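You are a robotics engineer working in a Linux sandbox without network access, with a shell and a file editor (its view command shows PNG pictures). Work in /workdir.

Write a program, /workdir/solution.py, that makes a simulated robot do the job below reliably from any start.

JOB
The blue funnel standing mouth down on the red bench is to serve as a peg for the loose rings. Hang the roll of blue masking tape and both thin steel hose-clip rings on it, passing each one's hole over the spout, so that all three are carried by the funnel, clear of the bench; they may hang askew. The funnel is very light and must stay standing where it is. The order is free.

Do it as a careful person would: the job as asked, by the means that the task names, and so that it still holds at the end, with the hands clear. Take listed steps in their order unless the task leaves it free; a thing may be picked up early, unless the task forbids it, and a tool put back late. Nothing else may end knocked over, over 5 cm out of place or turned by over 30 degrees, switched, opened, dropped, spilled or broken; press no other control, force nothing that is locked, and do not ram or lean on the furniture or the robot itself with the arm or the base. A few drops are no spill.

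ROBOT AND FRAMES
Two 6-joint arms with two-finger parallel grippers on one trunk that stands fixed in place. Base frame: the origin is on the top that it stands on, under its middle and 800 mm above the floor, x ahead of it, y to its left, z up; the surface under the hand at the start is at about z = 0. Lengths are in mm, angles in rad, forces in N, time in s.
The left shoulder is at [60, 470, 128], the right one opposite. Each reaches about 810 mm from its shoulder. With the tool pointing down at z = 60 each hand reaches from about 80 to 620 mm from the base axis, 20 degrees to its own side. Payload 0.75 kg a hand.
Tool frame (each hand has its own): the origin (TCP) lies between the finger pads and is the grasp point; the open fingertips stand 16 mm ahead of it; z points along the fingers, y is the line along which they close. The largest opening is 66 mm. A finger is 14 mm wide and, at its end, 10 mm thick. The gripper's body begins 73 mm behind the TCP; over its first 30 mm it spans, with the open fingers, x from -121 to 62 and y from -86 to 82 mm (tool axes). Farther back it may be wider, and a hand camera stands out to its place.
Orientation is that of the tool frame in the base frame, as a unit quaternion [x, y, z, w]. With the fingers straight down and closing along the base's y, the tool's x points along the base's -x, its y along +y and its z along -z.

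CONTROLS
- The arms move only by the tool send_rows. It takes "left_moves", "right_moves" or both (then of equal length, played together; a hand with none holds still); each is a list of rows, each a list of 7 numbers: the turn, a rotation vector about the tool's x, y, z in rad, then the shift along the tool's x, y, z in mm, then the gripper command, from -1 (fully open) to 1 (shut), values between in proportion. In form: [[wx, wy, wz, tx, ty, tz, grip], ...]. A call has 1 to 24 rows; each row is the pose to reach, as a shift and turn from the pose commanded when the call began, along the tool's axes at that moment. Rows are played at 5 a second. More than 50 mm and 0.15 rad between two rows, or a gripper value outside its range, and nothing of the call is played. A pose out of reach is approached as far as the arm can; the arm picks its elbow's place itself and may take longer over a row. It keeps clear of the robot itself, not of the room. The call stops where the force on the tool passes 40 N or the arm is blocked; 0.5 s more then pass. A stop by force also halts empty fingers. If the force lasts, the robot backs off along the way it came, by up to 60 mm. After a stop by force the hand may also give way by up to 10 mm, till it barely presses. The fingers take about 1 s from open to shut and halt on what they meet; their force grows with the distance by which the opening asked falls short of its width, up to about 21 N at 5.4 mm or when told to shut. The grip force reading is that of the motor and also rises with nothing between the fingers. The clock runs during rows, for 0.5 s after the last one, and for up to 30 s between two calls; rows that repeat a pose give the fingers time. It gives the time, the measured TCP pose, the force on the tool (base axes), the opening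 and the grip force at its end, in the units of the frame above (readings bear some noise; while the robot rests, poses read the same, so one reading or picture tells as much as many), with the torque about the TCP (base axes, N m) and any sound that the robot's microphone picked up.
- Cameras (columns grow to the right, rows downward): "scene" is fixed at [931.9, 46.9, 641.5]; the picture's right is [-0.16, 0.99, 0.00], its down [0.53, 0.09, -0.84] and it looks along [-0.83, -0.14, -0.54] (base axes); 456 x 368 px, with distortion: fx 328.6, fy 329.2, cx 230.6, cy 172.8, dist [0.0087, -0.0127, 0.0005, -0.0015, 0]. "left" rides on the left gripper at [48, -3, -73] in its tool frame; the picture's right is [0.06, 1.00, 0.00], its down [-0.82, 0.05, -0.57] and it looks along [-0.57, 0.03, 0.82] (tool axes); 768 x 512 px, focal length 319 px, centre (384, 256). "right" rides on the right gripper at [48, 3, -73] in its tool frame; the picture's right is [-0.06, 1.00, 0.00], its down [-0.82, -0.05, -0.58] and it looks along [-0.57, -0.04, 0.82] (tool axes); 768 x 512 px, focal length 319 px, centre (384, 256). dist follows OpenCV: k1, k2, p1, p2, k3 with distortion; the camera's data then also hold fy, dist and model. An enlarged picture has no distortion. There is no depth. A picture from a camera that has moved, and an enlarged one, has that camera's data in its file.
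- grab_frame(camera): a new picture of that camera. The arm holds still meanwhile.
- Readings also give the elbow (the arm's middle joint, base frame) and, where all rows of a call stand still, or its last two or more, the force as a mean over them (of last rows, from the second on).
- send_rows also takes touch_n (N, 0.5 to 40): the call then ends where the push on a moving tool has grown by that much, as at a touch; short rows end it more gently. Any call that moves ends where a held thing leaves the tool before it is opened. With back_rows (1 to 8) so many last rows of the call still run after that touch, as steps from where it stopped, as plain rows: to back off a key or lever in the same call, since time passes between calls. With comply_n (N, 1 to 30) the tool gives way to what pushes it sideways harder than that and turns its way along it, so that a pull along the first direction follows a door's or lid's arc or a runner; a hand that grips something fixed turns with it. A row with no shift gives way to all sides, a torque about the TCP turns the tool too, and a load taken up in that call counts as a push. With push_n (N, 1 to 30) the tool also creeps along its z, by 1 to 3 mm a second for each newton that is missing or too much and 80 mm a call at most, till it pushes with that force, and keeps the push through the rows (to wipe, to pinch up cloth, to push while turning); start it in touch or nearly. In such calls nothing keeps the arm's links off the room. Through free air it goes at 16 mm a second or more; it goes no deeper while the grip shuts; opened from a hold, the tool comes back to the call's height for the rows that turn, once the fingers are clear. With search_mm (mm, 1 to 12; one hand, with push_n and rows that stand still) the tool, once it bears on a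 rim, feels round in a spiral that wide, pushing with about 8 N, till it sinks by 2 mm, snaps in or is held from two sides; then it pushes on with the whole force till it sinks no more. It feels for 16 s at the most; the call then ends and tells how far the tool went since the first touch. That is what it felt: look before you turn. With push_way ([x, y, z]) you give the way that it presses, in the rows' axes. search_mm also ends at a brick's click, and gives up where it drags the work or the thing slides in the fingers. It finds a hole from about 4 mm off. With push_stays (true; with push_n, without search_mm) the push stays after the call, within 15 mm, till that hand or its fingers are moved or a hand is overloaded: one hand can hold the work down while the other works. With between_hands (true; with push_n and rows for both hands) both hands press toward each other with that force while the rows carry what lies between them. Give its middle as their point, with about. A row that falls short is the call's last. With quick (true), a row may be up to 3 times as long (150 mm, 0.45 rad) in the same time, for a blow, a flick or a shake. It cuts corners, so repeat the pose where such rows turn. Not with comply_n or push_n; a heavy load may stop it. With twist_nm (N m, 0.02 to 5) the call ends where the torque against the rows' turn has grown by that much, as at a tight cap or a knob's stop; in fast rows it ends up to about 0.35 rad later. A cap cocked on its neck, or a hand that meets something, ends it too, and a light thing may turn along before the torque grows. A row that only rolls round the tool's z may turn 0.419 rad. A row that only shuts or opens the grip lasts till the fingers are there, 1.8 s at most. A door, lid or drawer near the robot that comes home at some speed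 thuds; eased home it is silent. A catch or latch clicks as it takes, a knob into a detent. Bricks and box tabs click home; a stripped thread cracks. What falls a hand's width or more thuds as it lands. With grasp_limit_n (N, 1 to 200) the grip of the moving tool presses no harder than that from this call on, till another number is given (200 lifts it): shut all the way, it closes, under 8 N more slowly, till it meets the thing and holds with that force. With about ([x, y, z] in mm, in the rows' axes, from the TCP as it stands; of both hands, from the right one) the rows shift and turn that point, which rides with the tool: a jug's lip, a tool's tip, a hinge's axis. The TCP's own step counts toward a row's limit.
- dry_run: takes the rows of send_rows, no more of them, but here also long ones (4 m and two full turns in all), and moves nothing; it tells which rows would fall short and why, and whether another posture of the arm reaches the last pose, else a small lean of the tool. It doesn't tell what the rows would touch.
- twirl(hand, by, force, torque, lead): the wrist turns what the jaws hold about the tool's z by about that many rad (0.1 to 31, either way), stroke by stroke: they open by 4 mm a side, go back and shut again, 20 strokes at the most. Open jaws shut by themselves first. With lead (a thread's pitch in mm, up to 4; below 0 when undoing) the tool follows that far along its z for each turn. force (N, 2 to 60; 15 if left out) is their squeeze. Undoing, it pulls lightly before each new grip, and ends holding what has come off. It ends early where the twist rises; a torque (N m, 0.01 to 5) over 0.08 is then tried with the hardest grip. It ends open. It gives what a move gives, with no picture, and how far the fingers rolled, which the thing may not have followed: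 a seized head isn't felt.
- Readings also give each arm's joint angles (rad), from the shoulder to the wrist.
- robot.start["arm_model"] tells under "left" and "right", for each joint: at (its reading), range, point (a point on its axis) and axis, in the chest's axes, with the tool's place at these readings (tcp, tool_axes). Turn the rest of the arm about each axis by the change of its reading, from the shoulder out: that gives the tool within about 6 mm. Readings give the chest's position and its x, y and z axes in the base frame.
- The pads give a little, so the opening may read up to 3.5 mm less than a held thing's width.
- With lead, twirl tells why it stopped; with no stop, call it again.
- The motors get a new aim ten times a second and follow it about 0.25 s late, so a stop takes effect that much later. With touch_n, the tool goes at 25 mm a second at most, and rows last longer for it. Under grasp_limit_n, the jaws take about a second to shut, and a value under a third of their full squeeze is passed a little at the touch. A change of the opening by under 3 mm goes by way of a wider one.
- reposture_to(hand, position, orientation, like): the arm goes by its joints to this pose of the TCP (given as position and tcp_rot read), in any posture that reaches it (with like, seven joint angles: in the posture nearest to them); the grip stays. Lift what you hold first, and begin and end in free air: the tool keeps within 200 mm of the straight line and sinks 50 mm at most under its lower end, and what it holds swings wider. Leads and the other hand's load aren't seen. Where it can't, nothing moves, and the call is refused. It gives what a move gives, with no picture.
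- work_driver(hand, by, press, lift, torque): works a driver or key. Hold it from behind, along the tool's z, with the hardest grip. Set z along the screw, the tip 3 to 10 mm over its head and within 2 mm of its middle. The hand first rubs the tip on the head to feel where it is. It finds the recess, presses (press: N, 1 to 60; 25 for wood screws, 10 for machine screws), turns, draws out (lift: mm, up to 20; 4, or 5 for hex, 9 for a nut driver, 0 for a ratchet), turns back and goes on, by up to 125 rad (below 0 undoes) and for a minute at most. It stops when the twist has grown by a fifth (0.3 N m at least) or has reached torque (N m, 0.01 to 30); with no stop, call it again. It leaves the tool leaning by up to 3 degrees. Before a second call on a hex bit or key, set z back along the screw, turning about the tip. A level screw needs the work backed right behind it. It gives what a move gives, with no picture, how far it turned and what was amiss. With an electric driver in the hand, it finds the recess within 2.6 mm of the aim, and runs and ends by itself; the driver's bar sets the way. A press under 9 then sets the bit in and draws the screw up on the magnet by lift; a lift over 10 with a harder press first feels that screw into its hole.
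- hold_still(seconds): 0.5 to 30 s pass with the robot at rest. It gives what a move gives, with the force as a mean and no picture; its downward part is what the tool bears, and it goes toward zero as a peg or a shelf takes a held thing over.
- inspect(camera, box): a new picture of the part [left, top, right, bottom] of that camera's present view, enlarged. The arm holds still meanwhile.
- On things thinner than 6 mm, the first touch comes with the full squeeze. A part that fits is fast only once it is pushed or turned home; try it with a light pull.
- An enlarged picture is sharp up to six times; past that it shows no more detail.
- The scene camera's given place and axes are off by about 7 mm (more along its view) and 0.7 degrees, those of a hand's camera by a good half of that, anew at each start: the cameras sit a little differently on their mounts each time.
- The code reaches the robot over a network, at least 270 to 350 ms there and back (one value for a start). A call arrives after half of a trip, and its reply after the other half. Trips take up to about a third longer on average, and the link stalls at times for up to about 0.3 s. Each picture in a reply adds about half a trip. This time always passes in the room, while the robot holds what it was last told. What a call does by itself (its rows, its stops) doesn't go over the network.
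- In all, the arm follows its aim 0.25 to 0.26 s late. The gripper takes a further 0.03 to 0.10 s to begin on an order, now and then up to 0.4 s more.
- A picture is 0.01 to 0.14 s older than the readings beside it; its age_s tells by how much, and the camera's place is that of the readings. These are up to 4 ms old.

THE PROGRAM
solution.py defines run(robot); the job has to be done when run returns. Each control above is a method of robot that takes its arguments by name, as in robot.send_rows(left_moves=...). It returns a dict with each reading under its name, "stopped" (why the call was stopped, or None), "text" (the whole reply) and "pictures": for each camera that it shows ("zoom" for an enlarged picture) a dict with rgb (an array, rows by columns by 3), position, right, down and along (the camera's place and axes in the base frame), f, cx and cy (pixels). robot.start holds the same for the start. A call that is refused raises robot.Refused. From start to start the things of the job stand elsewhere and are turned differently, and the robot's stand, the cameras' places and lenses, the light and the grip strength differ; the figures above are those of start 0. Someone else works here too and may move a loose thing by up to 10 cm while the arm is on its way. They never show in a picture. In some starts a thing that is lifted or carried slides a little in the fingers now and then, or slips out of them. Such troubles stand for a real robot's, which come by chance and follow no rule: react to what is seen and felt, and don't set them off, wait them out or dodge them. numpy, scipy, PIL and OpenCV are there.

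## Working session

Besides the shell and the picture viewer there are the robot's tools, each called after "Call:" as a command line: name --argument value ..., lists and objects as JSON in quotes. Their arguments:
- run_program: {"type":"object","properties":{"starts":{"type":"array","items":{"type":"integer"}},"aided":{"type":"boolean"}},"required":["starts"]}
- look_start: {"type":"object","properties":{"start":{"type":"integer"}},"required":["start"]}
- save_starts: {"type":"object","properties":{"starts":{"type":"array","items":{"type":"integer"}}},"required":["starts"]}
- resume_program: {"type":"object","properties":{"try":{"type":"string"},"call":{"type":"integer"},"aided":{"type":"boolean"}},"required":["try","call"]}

Start 0 reads:
time: 0.0
left_position: [269.9, 320.2, 336.1]
left_tcp_rot: [0.001, 1.0, 0.004, -0.003]
left_force: [0.4, 0.5, 0.6]
left_wrist_torque: [0.02, 0.03, 0.01]
left_gripper_width: 66.0
left_grip_force: 0.0
left_joint angles: [0.62, -0.269, 0.0, 1.491, -0.002, 1.93, 0.618]
left_elbow: [39.5, 483.3, 430.6]
right_position: [395.9, -469.3, 204.6]
right_tcp_rot: [0.001, 1.0, 0.001, -0.005]
right_force: [-1.0, 0.3, -0.1]
right_wrist_torque: [0.03, 0.0, -0.01]
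right_gripper_width: 66.0
right_grip_force: 0.0
right_joint angles: [0.002, -0.068, 0.0, 1.73, 0.002, 1.491, 0.002]
right_elbow: [98.2, -470.7, 431.0]
chest position: [-0.0, 0.1, 128.1]
chest axes: [[1.0, 0.0, 0.0], [0.0, 1.0, 0.0], [0.0, 0.0, 1.0]]
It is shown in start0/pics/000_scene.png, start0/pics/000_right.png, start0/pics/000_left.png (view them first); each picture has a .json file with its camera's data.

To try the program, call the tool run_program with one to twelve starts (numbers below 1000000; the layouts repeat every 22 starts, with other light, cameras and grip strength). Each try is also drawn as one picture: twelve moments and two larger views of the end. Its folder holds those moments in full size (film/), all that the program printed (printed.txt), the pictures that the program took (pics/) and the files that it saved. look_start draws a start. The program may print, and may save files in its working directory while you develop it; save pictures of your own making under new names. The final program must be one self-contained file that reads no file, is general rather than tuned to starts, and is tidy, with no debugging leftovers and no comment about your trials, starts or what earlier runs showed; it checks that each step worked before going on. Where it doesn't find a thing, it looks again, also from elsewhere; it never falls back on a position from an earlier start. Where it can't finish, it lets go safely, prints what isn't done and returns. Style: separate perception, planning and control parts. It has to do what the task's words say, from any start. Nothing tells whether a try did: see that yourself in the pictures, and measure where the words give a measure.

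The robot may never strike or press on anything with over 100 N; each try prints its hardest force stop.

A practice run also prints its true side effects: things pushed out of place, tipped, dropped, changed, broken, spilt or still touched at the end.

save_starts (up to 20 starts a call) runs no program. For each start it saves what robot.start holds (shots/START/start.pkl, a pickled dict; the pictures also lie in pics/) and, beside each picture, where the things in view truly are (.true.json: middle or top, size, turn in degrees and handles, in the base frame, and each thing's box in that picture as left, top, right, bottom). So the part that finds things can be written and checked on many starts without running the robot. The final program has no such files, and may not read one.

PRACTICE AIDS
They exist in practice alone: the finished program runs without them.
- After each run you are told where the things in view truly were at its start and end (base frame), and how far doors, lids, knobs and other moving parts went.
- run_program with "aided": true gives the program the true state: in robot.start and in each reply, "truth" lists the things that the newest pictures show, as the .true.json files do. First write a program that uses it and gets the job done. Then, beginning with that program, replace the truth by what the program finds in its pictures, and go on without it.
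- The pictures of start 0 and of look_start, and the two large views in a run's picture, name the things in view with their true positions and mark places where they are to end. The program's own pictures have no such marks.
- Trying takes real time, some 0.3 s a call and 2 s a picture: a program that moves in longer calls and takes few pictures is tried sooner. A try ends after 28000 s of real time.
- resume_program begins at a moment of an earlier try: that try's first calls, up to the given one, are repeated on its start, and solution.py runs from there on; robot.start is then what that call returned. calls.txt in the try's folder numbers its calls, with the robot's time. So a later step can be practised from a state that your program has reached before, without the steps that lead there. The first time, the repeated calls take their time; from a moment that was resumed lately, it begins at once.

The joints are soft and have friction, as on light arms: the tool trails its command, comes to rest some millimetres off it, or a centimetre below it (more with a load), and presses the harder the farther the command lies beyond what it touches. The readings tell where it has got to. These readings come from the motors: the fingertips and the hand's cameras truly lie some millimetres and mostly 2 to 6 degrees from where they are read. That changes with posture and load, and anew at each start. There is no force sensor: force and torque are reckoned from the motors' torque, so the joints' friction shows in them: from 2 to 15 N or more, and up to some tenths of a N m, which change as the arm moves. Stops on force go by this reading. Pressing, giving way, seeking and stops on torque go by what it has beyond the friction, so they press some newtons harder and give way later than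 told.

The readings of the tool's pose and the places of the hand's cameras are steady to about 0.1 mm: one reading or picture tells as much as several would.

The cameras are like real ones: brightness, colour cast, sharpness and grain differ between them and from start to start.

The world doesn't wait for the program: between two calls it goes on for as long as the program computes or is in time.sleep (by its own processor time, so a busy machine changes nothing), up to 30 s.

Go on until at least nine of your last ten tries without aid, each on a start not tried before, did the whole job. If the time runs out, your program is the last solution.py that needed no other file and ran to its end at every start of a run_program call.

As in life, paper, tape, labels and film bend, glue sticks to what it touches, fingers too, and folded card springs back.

```bash
cd /workdir && ls -laR . | head -50 && cat start0/pics/*.json && nproc && free -g && python3 -c "import cv2, scipy, numpy; print(cv2.__version__, scipy.__version__, numpy.__version__)"
```

```text
.:
total 16
drwxr-xr-x  4 agent agent 4096 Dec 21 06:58 .
drwxr-xr-x 22 root  root  4096 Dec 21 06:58 ..
drwxr-xr-x  2 agent agent 4096 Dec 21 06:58 pics
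drwxr-xr-x  3 agent agent 4096 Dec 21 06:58 start0

./pics:
total 8
drwxr-xr-x 2 agent agent 4096 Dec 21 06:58 .
drwxr-xr-x 4 agent agent 4096 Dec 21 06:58 ..

./start0:
total 12
drwxr-xr-x 3 agent agent 4096 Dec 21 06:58 .
drwxr-xr-x 4 agent agent 4096 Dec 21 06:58 ..
drwxr-xr-x 2 agent agent 4096 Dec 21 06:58 pics

./start0/pics:
total 1224
drwxr-xr-x 2 agent agent   4096 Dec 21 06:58 .
drwxr-xr-x 3 agent agent   4096 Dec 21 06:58 ..
-rw-r--r-- 1 agent agent    195 Jan  1  1970 000_left.json
-rw-r--r-- 1 agent agent 500453 Jan  1  1970 000_left.png
-rw-r--r-- 1 agent agent    197 Jan  1  1970 000_right.json
-rw-r--r-- 1 agent agent 468855 Jan  1  1970 000_right.png
-rw-r--r-- 1 agent agent    272 Jan  1  1970 000_scene.json
-rw-r--r-- 1 agent agent 255619 Jan  1  1970 000_scene.png
{"position": [222.7, 317.1, 410.0], "right": [-0.0589, 0.9983, 0.0063], "down": [0.8193, 0.0447, 0.5715], "along": [0.5703, 0.0388, -0.8206], "f": 319.4, "cx": 384.0, "cy": 256.0, "age_s": 0.036}{"position": [348.7, -466.6, 278.6], "right": [0.0614, 0.9981, 0.0002], "down": [0.8217, -0.0506, 0.5676], "along": [0.5666, -0.0348, -0.8233], "f": 319.4, "cx": 384.0, "cy": 256.0, "age_s": 0.031}{"position": [931.9, 46.9, 641.5], "right": [-0.1614, 0.9869, 0.0], "down": [0.533, 0.0872, -0.8416], "along": [-0.8306, -0.1358, -0.5401], "f": 328.6, "cx": 230.6, "cy": 172.8, "fy": 329.2, "dist": [0.0087, -0.0127, 0.0005, -0.0015, 0], "model": "radial", "age_s": 0.036}2
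               total        used        free      shared  buff/cache   available
Mem:               3           0           3           0           0           3
Swap:              0           0           0
4.12.0 1.16.1 2.3.5
```

View /workdir/start0/pics/000_scene.png

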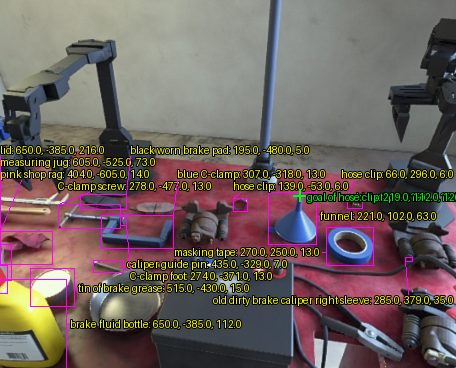

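View /workdir/start0/pics/000_right.png

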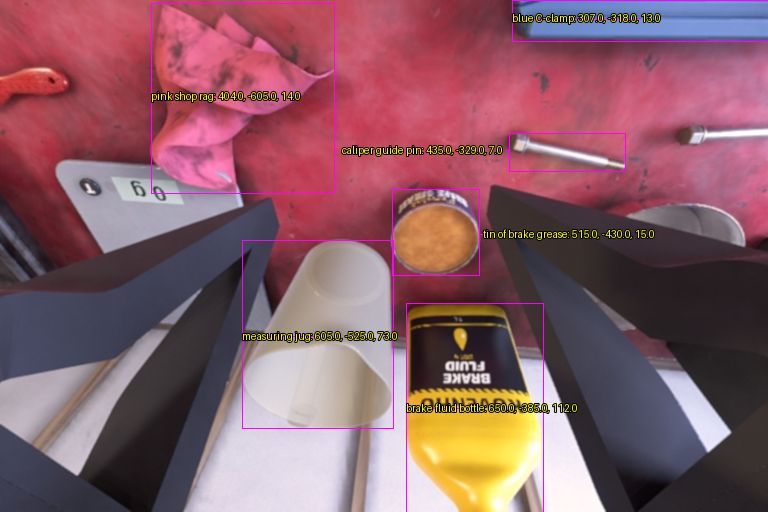

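View /workdir/start0/pics/000_left.png

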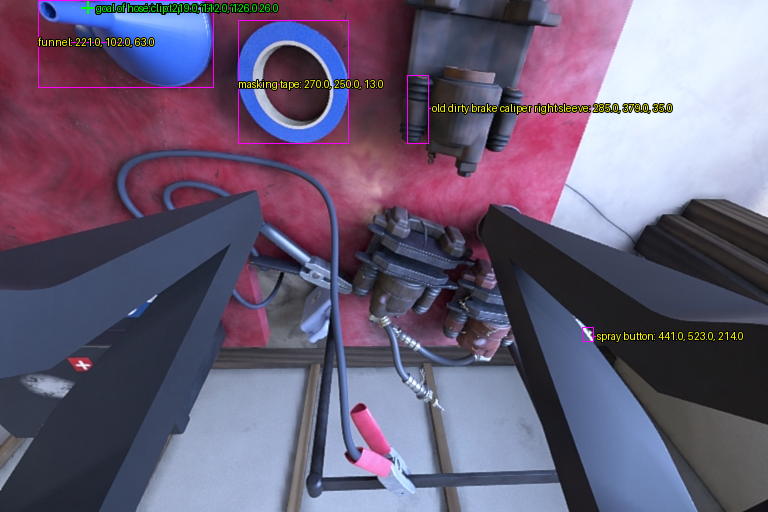

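Call:
save_starts --starts '[0,1,2,3,4,5,6,7,8,9,10,11,12,13,14,15,16,17,18,19]'

```text
shots/0: start.pkl, pics/000_scene.true.json, pics/000_right.true.json, pics/000_left.true.json
shots/1: start.pkl, pics/000_scene.true.json, pics/000_right.true.json, pics/000_left.true.json
shots/2: start.pkl, pics/000_scene.true.json, pics/000_right.true.json, pics/000_left.true.json
shots/3: start.pkl, pics/000_scene.true.json, pics/000_right.true.json, pics/000_left.true.json
shots/4: start.pkl, pics/000_scene.true.json, pics/000_right.true.json, pics/000_left.true.json
shots/5: start.pkl, pics/000_scene.true.json, pics/000_right.true.json, pics/000_left.true.json
shots/6: start.pkl, pics/000_scene.true.json, pics/000_right.true.json, pics/000_left.true.json
shots/7: start.pkl, pics/000_scene.true.json, pics/000_right.true.json, pics/000_left.true.json
shots/8: start.pkl, pics/000_scene.true.json, pics/000_right.true.json, pics/000_left.true.json
shots/9: start.pkl, pics/000_scene.true.json, pics/000_right.true.json, pics/000_left.true.json
shots/10: start.pkl, pics/000_scene.true.json, pics/000_right.true.json, pics/000_left.true.json
shots/11: start.pkl, pics/000_scene.true.json, pics/000_right.true.json, pics/000_left.true.json
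shots/12: start.pkl, pics/000_scene.true.json, pics/000_right.true.json, pics/000_left.true.json
shots/13: start.pkl, pics/000_scene.true.json, pics/000_right.true.json, pics/000_left.true.json
shots/14: start.pkl, pics/000_scene.true.json, pics/000_right.true.json, pics/000_left.true.json
shots/15: start.pkl, pics/000_scene.true.json, pics/000_right.true.json, pics/000_left.true.json
shots/16: start.pkl, pics/000_scene.true.json, pics/000_right.true.json, pics/000_left.true.json
shots/17: start.pkl, pics/000_scene.true.json, pics/000_right.true.json, pics/000_left.true.json
shots/18: start.pkl, pics/000_scene.true.json, pics/000_right.true.json, pics/000_left.true.json
shots/19: start.pkl, pics/000_scene.true.json, pics/000_right.true.json, pics/000_left.true.json
```

Call:
save_starts --starts '[20,21,22,23,24,25,26,27,28,29,30,31,32,33,34,35,36,37,38,39]'

```text
shots/20: start.pkl, pics/000_scene.true.json, pics/000_right.true.json, pics/000_left.true.json
shots/21: start.pkl, pics/000_scene.true.json, pics/000_right.true.json, pics/000_left.true.json
shots/22: start.pkl, pics/000_scene.true.json, pics/000_right.true.json, pics/000_left.true.json
shots/23: start.pkl, pics/000_scene.true.json, pics/000_right.true.json, pics/000_left.true.json
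shots/24: start.pkl, pics/000_scene.true.json, pics/000_right.true.json, pics/000_left.true.json
shots/25: start.pkl, pics/000_scene.true.json, pics/000_right.true.json, pics/000_left.true.json
shots/26: start.pkl, pics/000_scene.true.json, pics/000_right.true.json, pics/000_left.true.json
shots/27: start.pkl, pics/000_scene.true.json, pics/000_right.true.json, pics/000_left.true.json
shots/28: start.pkl, pics/000_scene.true.json, pics/000_right.true.json, pics/000_left.true.json
shots/29: start.pkl, pics/000_scene.true.json, pics/000_right.true.json, pics/000_left.true.json
shots/30: start.pkl, pics/000_scene.true.json, pics/000_right.true.json, pics/000_left.true.json
shots/31: start.pkl, pics/000_scene.true.json, pics/000_right.true.json, pics/000_left.true.json
shots/32: start.pkl, pics/000_scene.true.json, pics/000_right.true.json, pics/000_left.true.json
shots/33: start.pkl, pics/000_scene.true.json, pics/000_right.true.json, pics/000_left.true.json
shots/34: start.pkl, pics/000_scene.true.json, pics/000_right.true.json, pics/000_left.true.json
shots/35: start.pkl, pics/000_scene.true.json, pics/000_right.true.json, pics/000_left.true.json
shots/36: start.pkl, pics/000_scene.true.json, pics/000_right.true.json, pics/000_left.true.json
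shots/37: start.pkl, pics/000_scene.true.json, pics/000_right.true.json, pics/000_left.true.json
shots/38: start.pkl, pics/000_scene.true.json, pics/000_right.true.json, pics/000_left.true.json
shots/39: start.pkl, pics/000_scene.true.json, pics/000_right.true.json, pics/000_left.true.json
```

```bash
cd /workdir && ls shots/0 shots/0/pics && cat shots/0/pics/000_scene.true.json && python3 -c "
import pickle,pprint
s=pickle.load(open('shots/0/start.pkl','rb'))
for k,v in s.items():
    if k=='pictures':
        for c,p in v.items(): print(c,{a:(b.shape if a=='rgb' else b) for a,b in p.items()})
    else: print(k); pprint.pprint(v,width=200)
"
```

```text
shots/0:
pics
start.pkl

shots/0/pics:
000_left.json
000_left.png
000_left.true.json
000_right.json
000_right.png
000_right.true.json
000_scene.json
000_scene.png
000_scene.true.json
{"time_s": 0.0, "things": [{"name": "masking tape", "centre": [270.0, 250.0, 13.0], "size": [112.0, 112.0, 25.0], "yaw": -90.0, "tilt": 0, "foot_top_z": [0.0, 25.0], "box": [326, 227, 373, 265]}, {"name": "funnel", "centre": [221.0, 102.0, 63.0], "size": [135.0, 115.0, 125.0], "yaw": -78.0, "tilt": 0, "foot_top_z": [0.0, 125.0], "box": [268, 192, 316, 244]}, {"name": "hose clip", "centre": [139.0, -53.0, 6.0], "size": [42.0, 49.0, 12.0], "yaw": -114.0, "tilt": 0, "foot_top_z": [0.0, 12.0], "box": [233, 198, 247, 211]}, {"name": "hose clip", "centre": [66.0, 296.0, 6.0], "size": [42.0, 49.0, 12.0], "yaw": 86.0, "tilt": 0, "foot_top_z": [0.0, 12.0], "box": [347, 196, 362, 208]}, {"name": "C-clamp screw", "centre": [278.0, -477.0, 13.0], "handles": [[310.0, -535.0, 13.0]], "moves": "turns", "axis": [-0.03, 1.0, 0.0], "pivot": [277.0, -450.0, 13.0], "now": 0.0, "shut_open": [0.0, 16920.0], "box": [58, 204, 120, 228]}, {"name": "tin of brake grease",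 "centre": [515.0, -430.0, 15.0], "size": [80.0, 80.0, 29.0], "yaw": -80.0, "tilt": 0, "foot_top_z": [0.0, 29.0], "box": [30, 268, 74, 306]}, {"name": "pink shop rag", "centre": [404.0, -605.0, 14.0], "corners": [[483.0, -613.0, 22.0], [382.0, -520.0, 16.0], [349.0, -641.0, 1.0], [442.0, -662.0, 42.0]], "top_z": 45.0, "box": [-10, 231, 52, 264]}, {"name": "caliper guide pin", "centre": [435.0, -329.0, 7.0], "size": [98.0, 15.0, 13.0], "yaw": -99.0, "tilt": 0, "foot_top_z": [0.0, 13.0], "box": [93, 260, 123, 272]}, {"name": "measuring jug", "centre": [605.0, -525.0, 73.0], "size": [173.0, 120.0, 145.0], "yaw": -20.0, "tilt": 0, "foot_top_z": [0.0, 145.0], "handles": [[681.0, -552.0, 80.0]], "box": [-10, 244, 11, 280]}, {"name": "C-clamp foot", "centre": [274.0, -371.0, 13.0], "moves": "slides", "axis": [-0.03, 1.0, 0.0], "now": 0.0, "shut_open": [0.0, 118.0], "box": [120, 216, 126, 225]}, {"name": "blue C-clamp", "centre": [307.0, -318.0, 13.0], "size": [179.0, 94.0, 25.0], "yaw": -88.0, "tilt": 0, "foot_top_z": [0.0, 25.0], "box": [101, 215, 173, 248]}, {"name": "lid", "centre": [650.0, -385.0, 216.0], "size": [40.0, 40.0, 22.0], "yaw": -82.0, "tilt": 0, "foot_top_z": [205.0, 227.0], "box": [-10, 265, 7, 293]}, {"name": "black worn brake pad", "centre": [195.0, -480.0, 5.0], "size": [160.0, 11.0, 48.0], "yaw": -97.0, "tilt": 90, "foot_top_z": [0.0, 11.0], "box": [80, 194, 126, 209]}, {"name": "spray button", "centre": [441.0, 523.0, 214.0], "handles": [[441.0, 523.0, 221.0]], "moves": "slides", "axis": [0.0, 0.0, -1.0], "now": -0.0, "shut_open": [0.0, 3.0]}, {"name": "brake fluid bottle", "centre": [650.0, -385.0, 112.0], "size": [117.0, 58.0, 223.0], "yaw": -82.0, "tilt": 0, "foot_top_z": [0.0, 223.0], "box": [-10, 279, 66, 368]}, {"name": "old dirty brake caliper right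 sleeve", "centre": [285.0, 379.0, 35.0], "moves": "slides", "axis": [1.0, -0.07, 0.0], "now": 0.0, "shut_open": [0.0, 58.0], "box": [405, 257, 412, 261]}]}stopped
None
text
('time: 0.0\n'
 'left_position: [269.9, 320.2, 336.1]\n'
 'left_tcp_rot: [0.001, 1.0, 0.004, -0.003]\n'
 'left_force: [0.4, 0.5, 0.6]\n'
 'left_wrist_torque: [0.02, 0.03, 0.01]\n'
 'left_gripper_width: 66.0\n'
 'left_grip_force: 0.0\n'
 'left_joint angles: [0.62, -0.269, 0.0, 1.491, -0.002, 1.93, 0.618]\n'
 'left_elbow: [39.5, 483.3, 430.6]\n'
 'right_position: [395.9, -469.3, 204.6]\n'
 'right_tcp_rot: [0.001, 1.0, 0.001, -0.005]\n'
 'right_force: [-1.0, 0.3, -0.1]\n'
 'right_wrist_torque: [0.03, 0.0, -0.01]\n'
 'right_gripper_width: 66.0\n'
 'right_grip_force: 0.0\n'
 'right_joint angles: [0.002, -0.068, 0.0, 1.73, 0.002, 1.491, 0.002]\n'
 'right_elbow: [98.2, -470.7, 431.0]\n'
 'chest position: [-0.0, 0.1, 128.1]\n'
 'chest axes: [[1.0, 0.0, 0.0], [0.0, 1.0, 0.0], [0.0, 0.0, 1.0]]')
time
0.0
left_position
[269.9, 320.2, 336.1]
left_tcp_rot
[0.001, 1.0, 0.004, -0.003]
left_force
[0.4, 0.5, 0.6]
left_wrist_torque
[0.02, 0.03, 0.01]
left_gripper_width
66.0
left_grip_force
0.0
left_joint angles
[0.62, -0.269, 0.0, 1.491, -0.002, 1.93, 0.618]
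left_elbow
[39.5, 483.3, 430.6]
right_position
[395.9, -469.3, 204.6]
right_tcp_rot
[0.001, 1.0, 0.001, -0.005]
right_force
[-1.0, 0.3, -0.1]
right_wrist_torque
[0.03, 0.0, -0.01]
right_gripper_width
66.0
right_grip_force
0.0
right_joint angles
[0.002, -0.068, 0.0, 1.73, 0.002, 1.491, 0.002]
right_elbow
[98.2, -470.7, 431.0]
chest position
[-0.0, 0.1, 128.1]
chest axes
[[1.0, 0.0, 0.0], [0.0, 1.0, 0.0], [0.0, 0.0, 1.0]]
scene {'position': array([931.9,  46.9, 641.5]), 'right': array([-0.1614,  0.9869,  0.    ]), 'down': array([ 0.533 ,  0.0872, -0.8416]), 'along': array([-0.8306, -0.1358, -0.5401]), 'f': 328.6, 'cx': 230.6, 'cy': 172.8, 'fy': 329.2, 'dist': array([ 0.0087, -0.0127,  0.0005, -0.0015,  0.    ]), 'model': 'radial', 'age_s': 0.036, 'rgb': (368, 456, 3)}
right {'position': array([ 348.7, -466.6,  278.6]), 'right': array([6.140e-02, 9.981e-01, 2.000e-04]), 'down': array([ 0.8217, -0.0506,  0.5676]), 'along': array([ 0.5666, -0.0348, -0.8233]), 'f': 319.4, 'cx': 384.0, 'cy': 256.0, 'age_s': 0.031, 'rgb': (512, 768, 3)}
left {'position': array([222.7, 317.1, 410. ]), 'right': array([-0.0589,  0.9983,  0.0063]), 'down': array([0.8193, 0.0447, 0.5715]), 'along': array([ 0.5703,  0.0388, -0.8206]), 'f': 319.4, 'cx': 384.0, 'cy': 256.0, 'age_s': 0.036, 'rgb': (512, 768, 3)}
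arm_model
{'left': {'at': [0.62046, -0.26948, 0.0, 1.49016, -0.00157, 1.93016, 0.61802],
          'axis': [[0.0, 0.0, -1.0], [0.5814, 0.8136, 0.0], [0.0, 0.0, 0.0], [0.5814, 0.8136, 0.0], [-0.7642, 0.5461, -0.3431], [0.5809, 0.8139, 0.0015], [0.0065, -0.0065, 1.0]],
          'point': [[60.0, 470.0, -48.0], [60.0, 470.0, 0.0], [60.0, 470.0, 0.0], [41.7, 483.1, 305.1], [194.6, 373.8, 373.7], [271.0, 319.2, 408.0], [270.3, 319.9, 303.2]],
          'range': [[-3.05433, 3.05433], [-1.81514, 1.22173], [0.0, 0.0], [0.03491, 3.10669], [-3.05433, 3.05433], [-1.8326, 2.19911], [-3.05433, 3.05433]],
          'slides': [False, False, False, False, False, False, False],
          'tcp': [269.8, 320.5, 208.2],
          'tool_axes': [[-1.0, 0.0011, 0.0058], [0.0011, 1.0, 0.0065], [-0.0058, 0.0065, -1.0]]},
 'right': {'at': [0.00105, -0.06772, 0.0, 1.7291, 0.00122, 1.49138, 0.00227],
           'axis': [[0.0, 0.0, 1.0], [-0.0011, 1.0, 0.0], [0.0, 0.0, 0.0], [-0.0011, 1.0, 0.0], [0.9959, 0.0011, -0.0904], [-0.001, 1.0, 0.0011], [-0.0111, 0.0011, -0.9999]],
           'point': [[60.0, -470.0, -48.0], [60.0, -470.0, 0.0], [60.0, -470.0, 0.0], [99.1, -470.0, 303.4], [298.3, -469.7, 285.3], [397.9, -469.6, 276.3], [396.7, -469.5, 171.5]],
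           'range': [[-3.05433, 3.05433], [-1.81514, 1.22173], [0.0, 0.0], [0.03491, 3.10669], [-3.05433, 3.05433], [-1.8326, 2.19911], [-3.05433, 3.05433]],
           'slides': [False, False, False, False, False, False, False],
           'tcp': [395.8, -469.4, 76.5],
           'tool_axes': [[-0.9999, 0.0021, 0.0103], [0.0021, 1.0, 0.0011], [-0.0103, 0.0011, -0.9999]]}}
```

```bash
cd /workdir && python3 -c "
import json,pickle
for s in range(40):
    t=json.load(open(f'shots/{s}/pics/000_scene.true.json'))['things']
    st=pickle.load(open(f'shots/{s}/start.pkl','rb'))
    o=[]
    for th in t:
        if th['name'] in('masking tape','funnel','hose clip'):
            o.append(f\"{th['name'][:4]} {[int(x) for x in th['centre']]} y{int(th['yaw'])} s{[int(x) for x in th['size']]}\")
    print(s,' | '.join(o))
    print('     L',st['left_position'],'R',st['right_position'],'cam',st['pictures']['scene']['position'],st['pictures']['scene']['f'], st['chest position'])
"
python3 -c "
from PIL import Image
W=Image.new('RGB',(456*4,368*3))
for s in range(12):
    W.paste(Image.open(f'/workdir/shots/{s}/pics/000_scene.png'),(456*(s%4),368*(s//4)))
W.save('/workdir/m0.png')
W=Image.new('RGB',(456*4,368*3))
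for s in range(12):
    W.paste(Image.open(f'/workdir/shots/{s+12}/pics/000_scene.png'),(456*(s%4),368*(s//4)))
W.save('/workdir/m1.png')
"
```

```text
0 mask [270, 250, 13] y-90 s[112, 112, 25] | funn [221, 102, 63] y-78 s[135, 115, 125] | hose [139, -53, 6] y-114 s[42, 49, 12] | hose [66, 296, 6] y86 s[42, 49, 12]
     L [269.9, 320.2, 336.1] R [395.9, -469.3, 204.6] cam [931.9  46.9 641.5] 328.6 [-0.0, 0.1, 128.1]
1 mask [270, 450, 13] y-90 s[112, 112, 25] | funn [196, 281, 63] y-179 s[135, 115, 125] | hose [2, 228, 6] y-76 s[42, 49, 12] | hose [169, 420, 6] y39 s[42, 49, 12]
     L [286.4, 305.7, 337.8] R [396.0, -469.6, 204.4] cam [895.7 -37.2 860.8] 358.8 [-0.1, -0.1, 128.2]
2 mask [256, 247, 13] y-71 s[112, 112, 25] | funn [200, 63, 63] y-179 s[135, 115, 125] | hose [137, -63, 6] y93 s[42, 49, 12] | hose [41, 168, 6] y38 s[42, 49, 12]
     L [285.9, 340.6, 265.7] R [395.5, -470.2, 204.5] cam [-472.1  488.2  672.5] 477.8 [-0.1, 0.1, 128.0]
3 mask [246, 480, 13] y-179 s[112, 112, 25] | funn [136, 241, 63] y178 s[135, 115, 125] | hose [-4, 174, 6] y-87 s[42, 49, 12] | hose [89, 345, 6] y-16 s[42, 49, 12]
     L [283.3, 307.6, 317.5] R [396.1, -470.0, 204.0] cam [971.7 218.9 764. ] 346.4 [-0.0, -0.1, 127.9]
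4 mask [241, 275, 13] y-1 s[112, 112, 25] | funn [226, 85, 63] y15 s[135, 115, 125] | hose [124, -68, 6] y-133 s[42, 49, 12] | hose [73, 254, 6] y54 s[42, 49, 12]
     L [405.1, 419.5, 269.2] R [395.6, -469.5, 205.0] cam [1009.7 -649.6  964. ] 517.9 [0.1, 0.1, 128.0]
5 mask [270, 250, 13] y-90 s[112, 112, 25] | funn [223, 82, 63] y-30 s[135, 115, 125] | hose [119, -126, 6] y-137 s[42, 49, 12] | hose [86, 186, 6] y-95 s[42, 49, 12]
     L [338.3, 383.5, 269.3] R [395.7, -469.1, 204.6] cam [ 836.2 -190.4  806.9] 340.8 [0.1, -0.1, 128.0]
6 mask [271, 263, 13] y78 s[112, 112, 25] | funn [253, 106, 63] y8 s[135, 115, 125] | hose [117, -7, 6] y-136 s[42, 49, 12] | hose [64, 177, 6] y-74 s[42, 49, 12]
     L [276.6, 314.3, 349.4] R [395.7, -469.3, 205.0] cam [ 831.7 -379.2  708.8] 517.9 [-0.2, 0.2, 127.9]
7 mask [280, 274, 13] y7 s[112, 112, 25] | funn [225, 56, 63] y-24 s[135, 115, 125] | hose [129, -65, 6] y-93 s[42, 49, 12] | hose [57, 262, 6] y56 s[42, 49, 12]
     L [282.3, 392.7, 326.9] R [395.8, -469.8, 204.3] cam [ 846.4 -254.   777.4] 356.6 [-0.1, 0.0, 128.0]
8 mask [236, 262, 13] y-175 s[112, 112, 25] | funn [201, 73, 63] y-130 s[135, 115, 125] | hose [139, -130, 6] y-69 s[42, 49, 12] | hose [100, 227, 6] y-15 s[42, 49, 12]
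     L [311.5, 455.5, 317.3] R [395.8, -469.7, 204.7] cam [865.3 -70.1 842.5] 314.3 [0.1, 0.1, 128.0]
9 mask [270, 450, 13] y-90 s[112, 112, 25] | funn [178, 317, 63] y-5 s[135, 115, 125] | hose [59, 133, 6] y-130 s[42, 49, 12] | hose [48, 347, 6] y-140 s[42, 49, 12]
     L [280.9, 413.2, 360.5] R [395.9, -469.4, 204.1] cam [1220.7 -500.4  855.8] 517.9 [0.0, -0.2, 128.0]
10 mask [272, 426, 13] y-164 s[112, 112, 25] | funn [235, 245, 63] y20 s[135, 115, 125] | hose [20, 204, 6] y17 s[42, 49, 12] | hose [154, 447, 6] y-87 s[42, 49, 12]
     L [294.5, 347.4, 322.8] R [396.0, -470.2, 204.3] cam [842.4 -64.7 907.3] 370.2 [-0.0, -0.0, 128.0]
11 mask [270, 450, 13] y-90 s[112, 112, 25] | funn [211, 253, 63] y97 s[135, 115, 125] | hose [9, 233, 6] y29 s[42, 49, 12] | hose [167, 431, 6] y-43 s[42, 49, 12]
     L [263.4, 325.5, 352.3] R [395.8, -470.1, 204.4] cam [916.1 215.3 810.2] 357.5 [-0.1, 0.0, 128.0]
12 mask [260, 243, 13] y-9 s[112, 112, 25] | funn [223, 89, 63] y-176 s[135, 115, 125] | hose [112, -36, 6] y179 s[42, 49, 12] | hose [78, 177, 6] y-23 s[42, 49, 12]
     L [284.0, 438.6, 313.4] R [396.2, -469.5, 204.3] cam [817.8 231.2 833.5] 328.1 [-0.0, 0.1, 127.9]
13 mask [263, 255, 13] y88 s[112, 112, 25] | funn [205, 85, 63] y-90 s[135, 115, 125] | hose [81, 63, 6] y28 s[42, 49, 12] | hose [30, 281, 6] y152 s[42, 49, 12]
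     L [321.1, 415.7, 334.7] R [395.9, -470.8, 204.2] cam [830.4 276.6 780.5] 333.3 [0.0, -0.0, 127.9]
14 mask [270, 250, 13] y-90 s[112, 112, 25] | funn [228, 86, 63] y88 s[135, 115, 125] | hose [124, -127, 6] y14 s[42, 49, 12] | hose [34, 173, 6] y55 s[42, 49, 12]
     L [327.2, 309.8, 285.4] R [396.1, -469.8, 204.7] cam [ 712.5 -139.8  899.4] 357.0 [-0.1, -0.1, 127.9]
15 mask [256, 240, 13] y7 s[112, 112, 25] | funn [172, 72, 63] y160 s[135, 115, 125] | hose [101, -132, 6] y-142 s[42, 49, 12] | hose [75, 206, 6] y-115 s[42, 49, 12]
     L [298.4, 372.0, 286.9] R [396.0, -470.4, 204.7] cam [ 679.3 -113.3  955.3] 466.8 [-0.0, -0.1, 127.9]
16 mask [232, 235, 13] y-65 s[112, 112, 25] | funn [210, 51, 63] y95 s[135, 115, 125] | hose [93, 20, 6] y-135 s[42, 49, 12] | hose [112, 271, 6] y89 s[42, 49, 12]
     L [288.7, 303.1, 318.5] R [396.1, -469.8, 204.7] cam [ 822.  -191.1  788.7] 361.4 [-0.1, -0.1, 128.0]
17 mask [244, 437, 13] y-92 s[112, 112, 25] | funn [195, 276, 63] y6 s[135, 115, 125] | hose [31, 137, 6] y39 s[42, 49, 12] | hose [73, 342, 6] y133 s[42, 49, 12]
     L [337.7, 429.8, 320.3] R [395.9, -470.4, 204.8] cam [ 996.9 -637.9  999. ] 517.9 [-0.1, 0.1, 128.1]
18 mask [246, 251, 13] y-120 s[112, 112, 25] | funn [200, 90, 63] y-90 s[135, 115, 125] | hose [103, 68, 6] y84 s[42, 49, 12] | hose [81, 145, 6] y154 s[42, 49, 12]
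     L [273.9, 317.2, 362.7] R [396.3, -469.6, 204.6] cam [760.8  99.8 849.4] 343.9 [0.0, 0.0, 128.1]
19 mask [254, 253, 13] y153 s[112, 112, 25] | funn [177, 81, 63] y-169 s[135, 115, 125] | hose [107, -120, 6] y-21 s[42, 49, 12] | hose [44, 185, 6] y68 s[42, 49, 12]
     L [288.1, 303.7, 343.4] R [395.9, -469.2, 204.7] cam [808.8   3.  814.3] 341.4 [-0.1, 0.1, 127.9]
20 mask [221, 268, 13] y-15 s[112, 112, 25] | funn [207, 93, 63] y84 s[135, 115, 125] | hose [122, -93, 6] y95 s[42, 49, 12] | hose [56, 226, 6] y29 s[42, 49, 12]
     L [396.7, 418.2, 244.6] R [395.9, -469.3, 204.2] cam [750.  133.8 916.6] 494.4 [-0.1, 0.2, 128.1]
21 mask [271, 427, 13] y-164 s[112, 112, 25] | funn [206, 249, 63] y33 s[135, 115, 125] | hose [24, 163, 6] y140 s[42, 49, 12] | hose [60, 370, 6] y-73 s[42, 49, 12]
     L [254.4, 332.5, 351.4] R [396.1, -469.6, 204.2] cam [985.5 163.3 729.5] 351.9 [-0.0, -0.0, 128.0]
22 mask [270, 250, 13] y-90 s[112, 112, 25] | funn [221, 102, 63] y-78 s[135, 115, 125] | hose [139, -53, 6] y-114 s[42, 49, 12] | hose [66, 296, 6] y86 s[42, 49, 12]
     L [287.2, 305.2, 327.9] R [395.7, -469.5, 204.4] cam [-402.8  238.3  863.6] 480.1 [-0.2, 0.0, 128.1]
23 mask [270, 450, 13] y-90 s[112, 112, 25] | funn [196, 281, 63] y-179 s[135, 115, 125] | hose [2, 228, 6] y-76 s[42, 49, 12] | hose [169, 420, 6] y39 s[42, 49, 12]
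     L [259.1, 385.4, 374.4] R [396.3, -469.7, 204.6] cam [824.9 192.6 910.3] 359.9 [0.0, 0.1, 127.9]
24 mask [256, 247, 13] y-71 s[112, 112, 25] | funn [200, 63, 63] y-179 s[135, 115, 125] | hose [137, -63, 6] y93 s[42, 49, 12] | hose [41, 168, 6] y38 s[42, 49, 12]
     L [342.4, 460.4, 330.2] R [395.5, -470.4, 204.5] cam [545.  403.  983.7] 517.9 [0.0, 0.1, 128.1]
25 mask [246, 480, 13] y-179 s[112, 112, 25] | funn [136, 241, 63] y178 s[135, 115, 125] | hose [-4, 174, 6] y-87 s[42, 49, 12] | hose [89, 345, 6] y-16 s[42, 49, 12]
     L [277.9, 312.7, 352.4] R [396.1, -470.0, 204.4] cam [ 846.4 -149.   907.5] 376.6 [0.1, 0.1, 128.1]
26 mask [241, 275, 13] y-1 s[112, 112, 25] | funn [226, 85, 63] y15 s[135, 115, 125] | hose [124, -68, 6] y-133 s[42, 49, 12] | hose [73, 254, 6] y54 s[42, 49, 12]
     L [277.4, 395.3, 291.0] R [395.7, -469.5, 204.8] cam [ 715.2 -593.   702.6] 445.9 [-0.2, 0.2, 128.1]
27 mask [270, 250, 13] y-90 s[112, 112, 25] | funn [223, 82, 63] y-30 s[135, 115, 125] | hose [119, -126, 6] y-137 s[42, 49, 12] | hose [86, 186, 6] y-95 s[42, 49, 12]
     L [252.9, 333.9, 365.3] R [395.9, -469.1, 204.6] cam [ 730.1 -135.7  896.2] 353.4 [-0.1, 0.1, 128.1]
28 mask [271, 263, 13] y78 s[112, 112, 25] | funn [253, 106, 63] y8 s[135, 115, 125] | hose [117, -7, 6] y-136 s[42, 49, 12] | hose [64, 177, 6] y-74 s[42, 49, 12]
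     L [295.2, 426.6, 354.6] R [396.0, -469.2, 205.0] cam [907.5  23.1 763.9] 309.5 [-0.0, 0.0, 128.0]
29 mask [280, 274, 13] y7 s[112, 112, 25] | funn [225, 56, 63] y-24 s[135, 115, 125] | hose [129, -65, 6] y-93 s[42, 49, 12] | hose [57, 262, 6] y56 s[42, 49, 12]
     L [270.0, 320.1, 363.1] R [395.7, -469.8, 204.4] cam [856.1  17.3 763.1] 335.3 [-0.0, 0.1, 128.1]
30 mask [236, 262, 13] y-175 s[112, 112, 25] | funn [201, 73, 63] y-130 s[135, 115, 125] | hose [139, -130, 6] y-69 s[42, 49, 12] | hose [100, 227, 6] y-15 s[42, 49, 12]
     L [325.4, 474.0, 272.8] R [395.9, -469.6, 204.4] cam [ 908.6 -157.   785.7] 320.4 [-0.0, -0.1, 128.1]
31 mask [270, 450, 13] y-90 s[112, 112, 25] | funn [178, 317, 63] y-5 s[135, 115, 125] | hose [59, 133, 6] y-130 s[42, 49, 12] | hose [48, 347, 6] y-140 s[42, 49, 12]
     L [301.6, 346.4, 293.3] R [395.8, -469.6, 204.2] cam [-413.4  -57.9  934.7] 409.9 [-0.1, 0.2, 128.1]
32 mask [272, 426, 13] y-164 s[112, 112, 25] | funn [235, 245, 63] y20 s[135, 115, 125] | hose [20, 204, 6] y17 s[42, 49, 12] | hose [154, 447, 6] y-87 s[42, 49, 12]
     L [340.9, 414.0, 276.1] R [395.8, -470.2, 204.2] cam [1258.6   -3.8  968.6] 484.2 [-0.1, -0.0, 128.0]
33 mask [270, 450, 13] y-90 s[112, 112, 25] | funn [211, 253, 63] y97 s[135, 115, 125] | hose [9, 233, 6] y29 s[42, 49, 12] | hose [167, 431, 6] y-43 s[42, 49, 12]
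     L [338.1, 491.2, 292.1] R [395.9, -470.0, 204.5] cam [ 954.  -105.9  782.1] 315.9 [0.1, 0.2, 127.9]
34 mask [260, 243, 13] y-9 s[112, 112, 25] | funn [223, 89, 63] y-176 s[135, 115, 125] | hose [112, -36, 6] y179 s[42, 49, 12] | hose [78, 177, 6] y-23 s[42, 49, 12]
     L [285.4, 349.0, 267.7] R [396.0, -469.6, 204.4] cam [ 716.3 -133.1  914.7] 362.4 [-0.2, 0.1, 128.0]
35 mask [263, 255, 13] y88 s[112, 112, 25] | funn [205, 85, 63] y-90 s[135, 115, 125] | hose [81, 63, 6] y28 s[42, 49, 12] | hose [30, 281, 6] y152 s[42, 49, 12]
     L [343.4, 461.8, 304.9] R [396.0, -470.9, 204.1] cam [739.1 148.6 949.4] 517.9 [0.1, 0.0, 128.1]
36 mask [270, 250, 13] y-90 s[112, 112, 25] | funn [228, 86, 63] y88 s[135, 115, 125] | hose [124, -127, 6] y14 s[42, 49, 12] | hose [34, 173, 6] y55 s[42, 49, 12]
     L [325.0, 323.4, 296.6] R [395.8, -469.8, 204.6] cam [-405.2  467.3  762.8] 428.8 [0.0, -0.1, 128.0]
37 mask [256, 240, 13] y7 s[112, 112, 25] | funn [172, 72, 63] y160 s[135, 115, 125] | hose [101, -132, 6] y-142 s[42, 49, 12] | hose [75, 206, 6] y-115 s[42, 49, 12]
     L [272.4, 317.4, 331.9] R [396.0, -470.3, 204.4] cam [-25.6 526.9 873.1] 414.8 [-0.0, 0.1, 128.0]
38 mask [232, 235, 13] y-65 s[112, 112, 25] | funn [210, 51, 63] y95 s[135, 115, 125] | hose [93, 20, 6] y-135 s[42, 49, 12] | hose [112, 271, 6] y89 s[42, 49, 12]
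     L [327.6, 400.2, 278.5] R [396.1, -469.6, 204.4] cam [ 799.9 -127.2  870.5] 337.5 [-0.1, -0.0, 128.0]
39 mask [244, 437, 13] y-92 s[112, 112, 25] | funn [195, 276, 63] y6 s[135, 115, 125] | hose [31, 137, 6] y39 s[42, 49, 12] | hose [73, 342, 6] y133 s[42, 49, 12]
     L [363.8, 456.6, 267.6] R [396.1, -470.7, 205.1] cam [ 778.4 -499.4  757.5] 517.9 [-0.2, 0.0, 127.9]
```

View /workdir/m0.png

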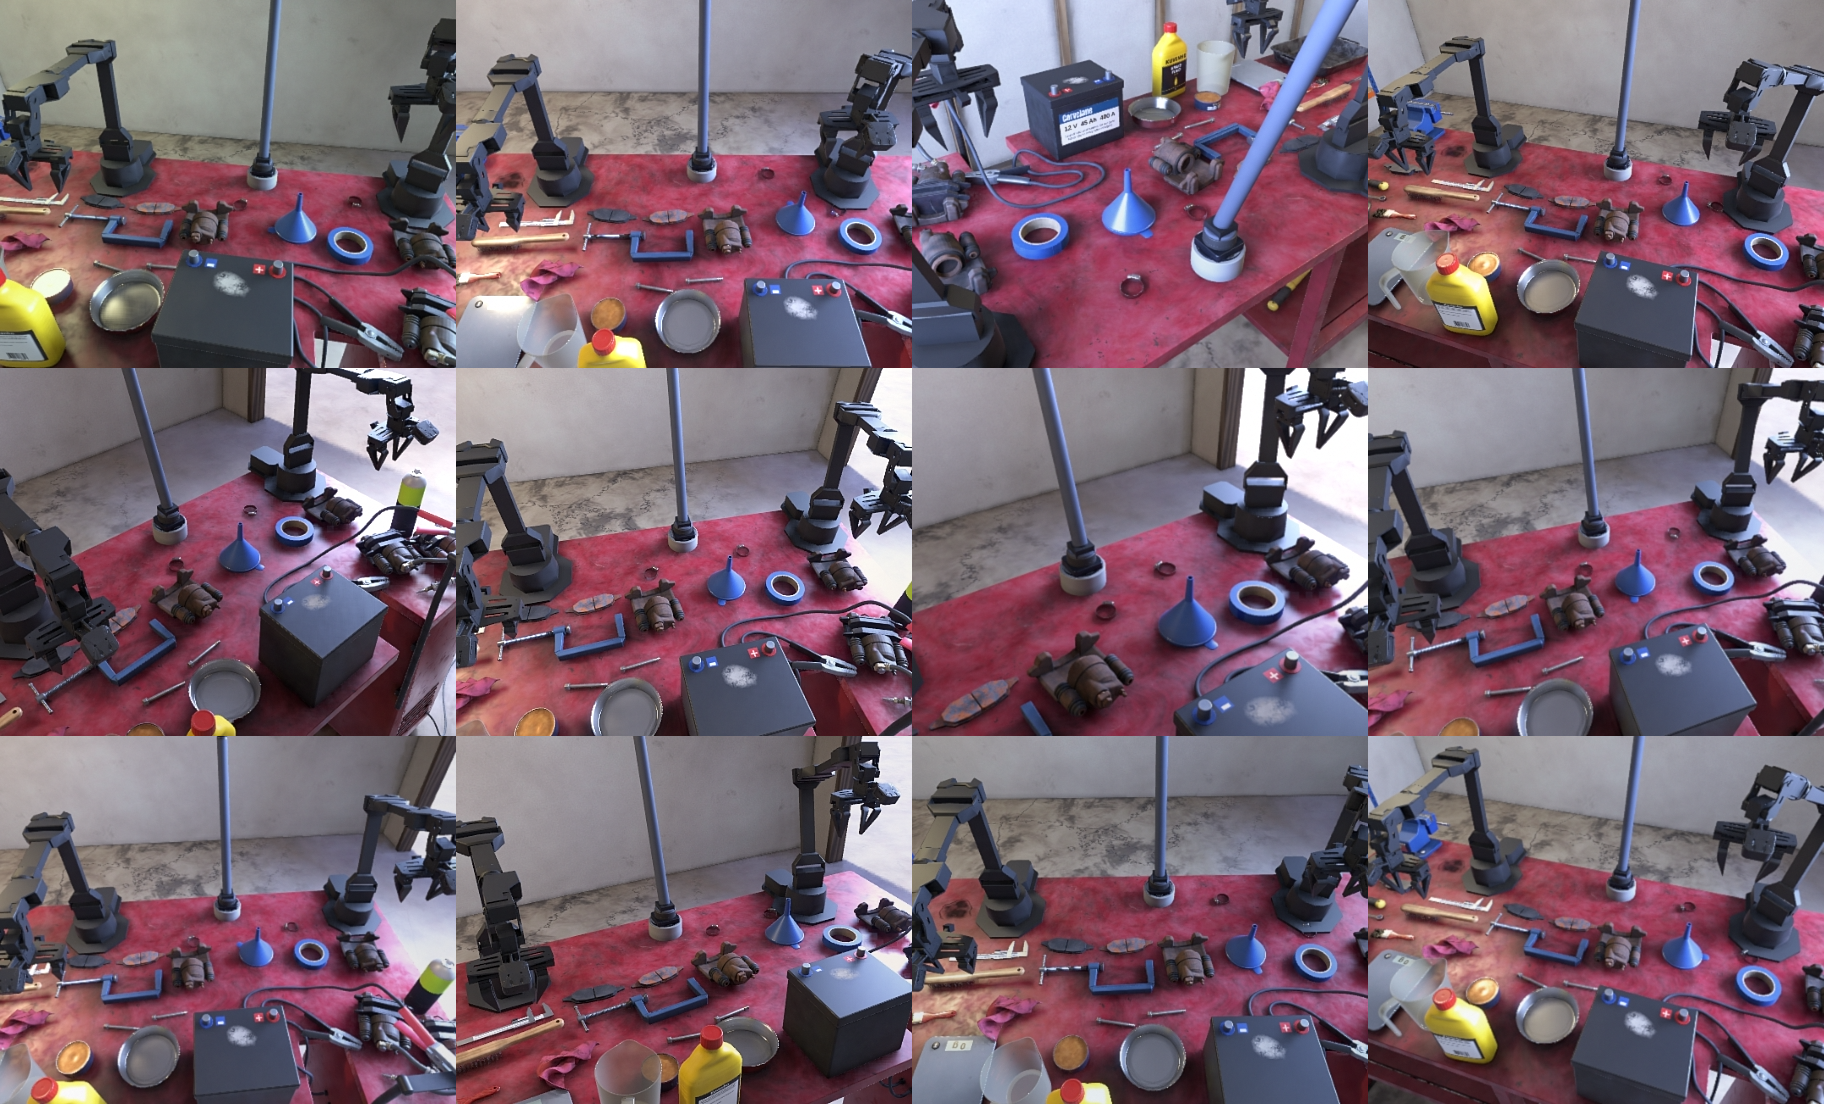

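View /workdir/m1.png

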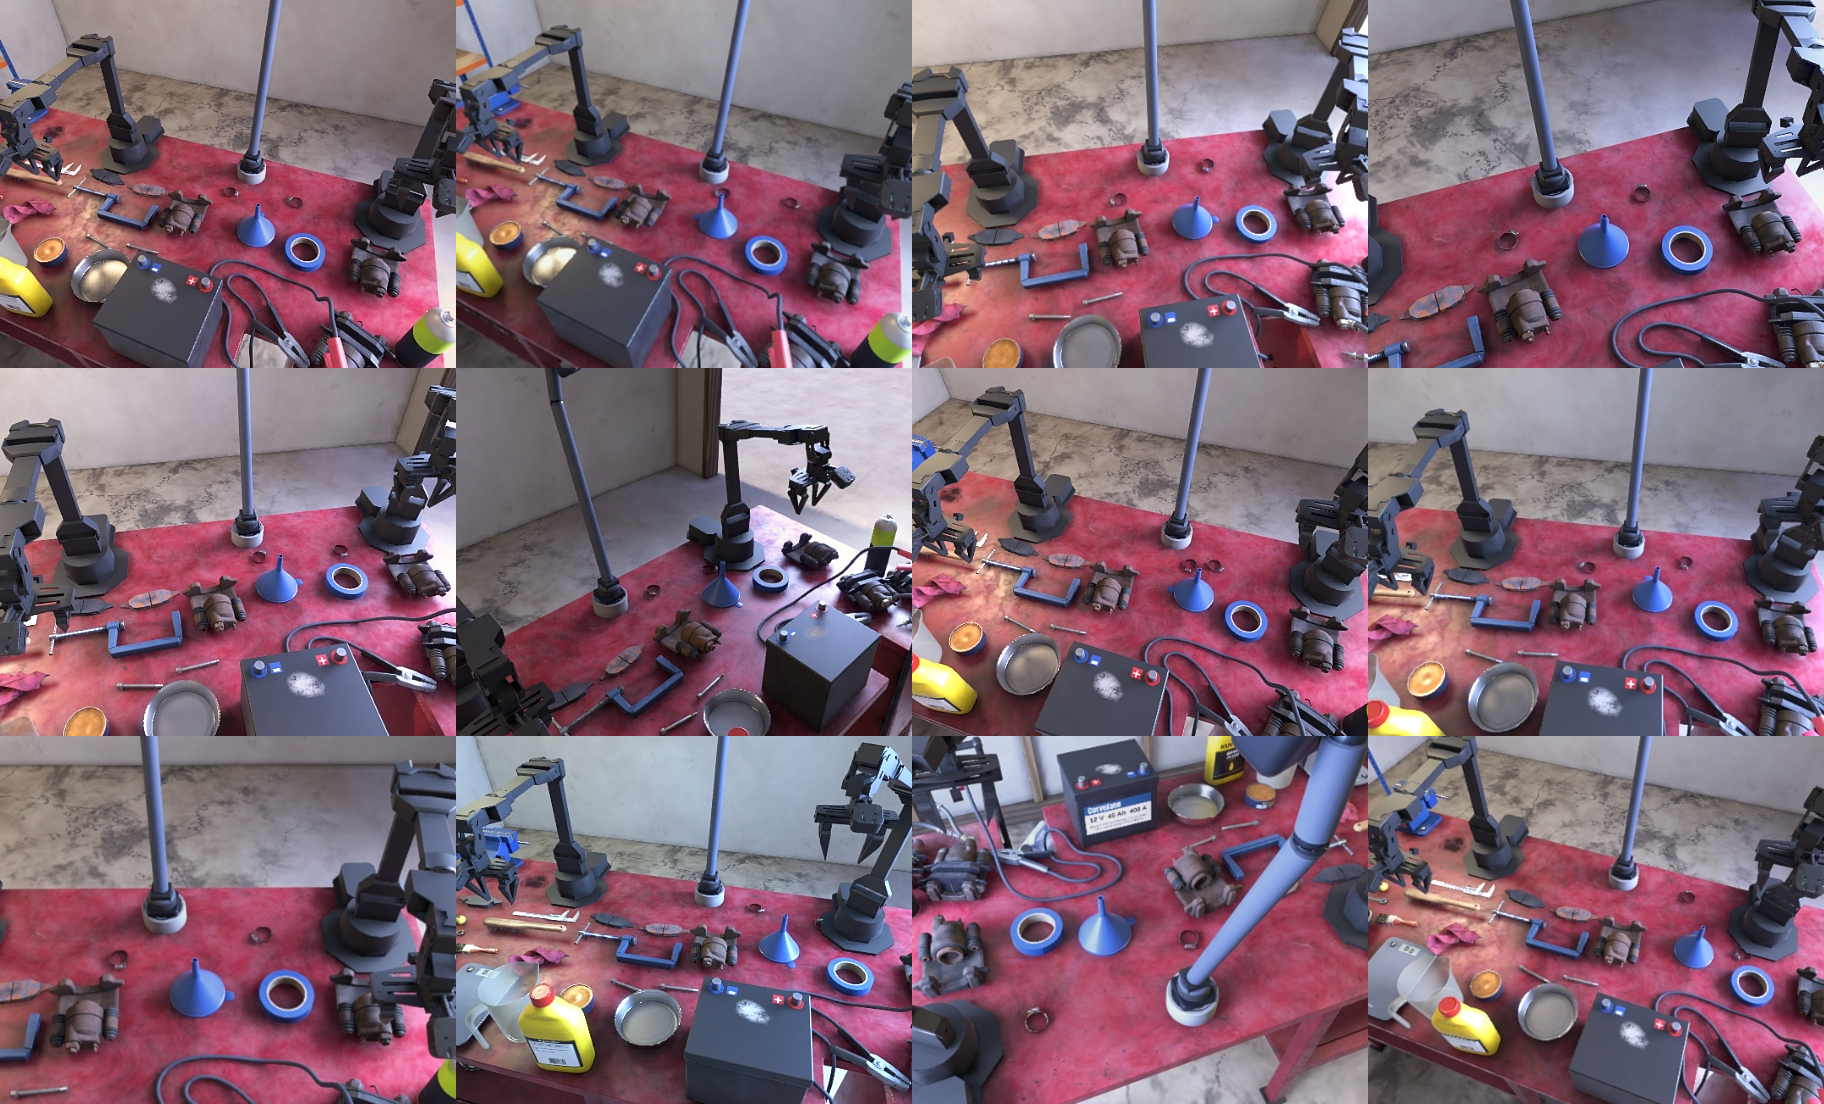

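Call:
look_start --start 1

```text
time: 0.0
left_position: [286.4, 305.7, 337.8]
left_tcp_rot: [0.0, 1.0, 0.004, -0.003]
left_force: [-0.8, 0.5, 0.0]
left_wrist_torque: [-0.04, -0.02, 0.02]
left_gripper_width: 65.9
left_grip_force: 0.1
left_joint angles: [0.628, -0.195, 0.0, 1.414, -0.002, 1.932, 0.627]
left_elbow: [60.4, 470.4, 433.7]
right_position: [396.0, -469.6, 204.4]
right_tcp_rot: [0.0, 1.0, 0.0, -0.005]
right_force: [-0.6, 0.6, 0.1]
right_wrist_torque: [0.01, -0.04, 0.03]
right_gripper_width: 65.7
right_grip_force: 0.0
right_joint angles: [0.002, -0.066, 0.0, 1.728, 0.0, 1.492, 0.0]
right_elbow: [98.2, -470.0, 430.8]
chest position: [-0.1, -0.1, 128.2]
chest axes: [[1.0, 0.0, 0.0], [0.0, 1.0, 0.0], [0.0, 0.0, 1.0]]
pictures: runs/003_start1/pics/000_scene.png, runs/003_start1/pics/000_right.png, runs/003_start1/pics/000_left.png
```

```bash
cd /workdir && cat > solution.py <<'EOF'
import numpy as np
def run(robot):
    print([m for m in dir(robot) if not m.startswith('_')])
    tr = robot.start['truth']
    print(type(tr))
    print(tr)
    things = tr if isinstance(tr, list) else tr.get('things', tr)
    for t in things:
        if t['name'] in ('hose clip', 'funnel', 'masking tape') and 'box' in t:
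            l, tp, r, b = t['box']
            cx, cy = (l + r) / 2, (tp + b) / 2
            box = [int(max(0,cx - 38)), int(max(0,cy - 31)), int(min(456,cx + 38)), int(min(368,cy + 31))]
            rep = robot.inspect(camera='scene', box=box)
            z = rep['pictures']['zoom']
            print(t['name'], box, {k: (v.shape if k == 'rgb' else v) for k, v in z.items()})
            print(rep['text'])
EOF
```

```text
(no output)
```

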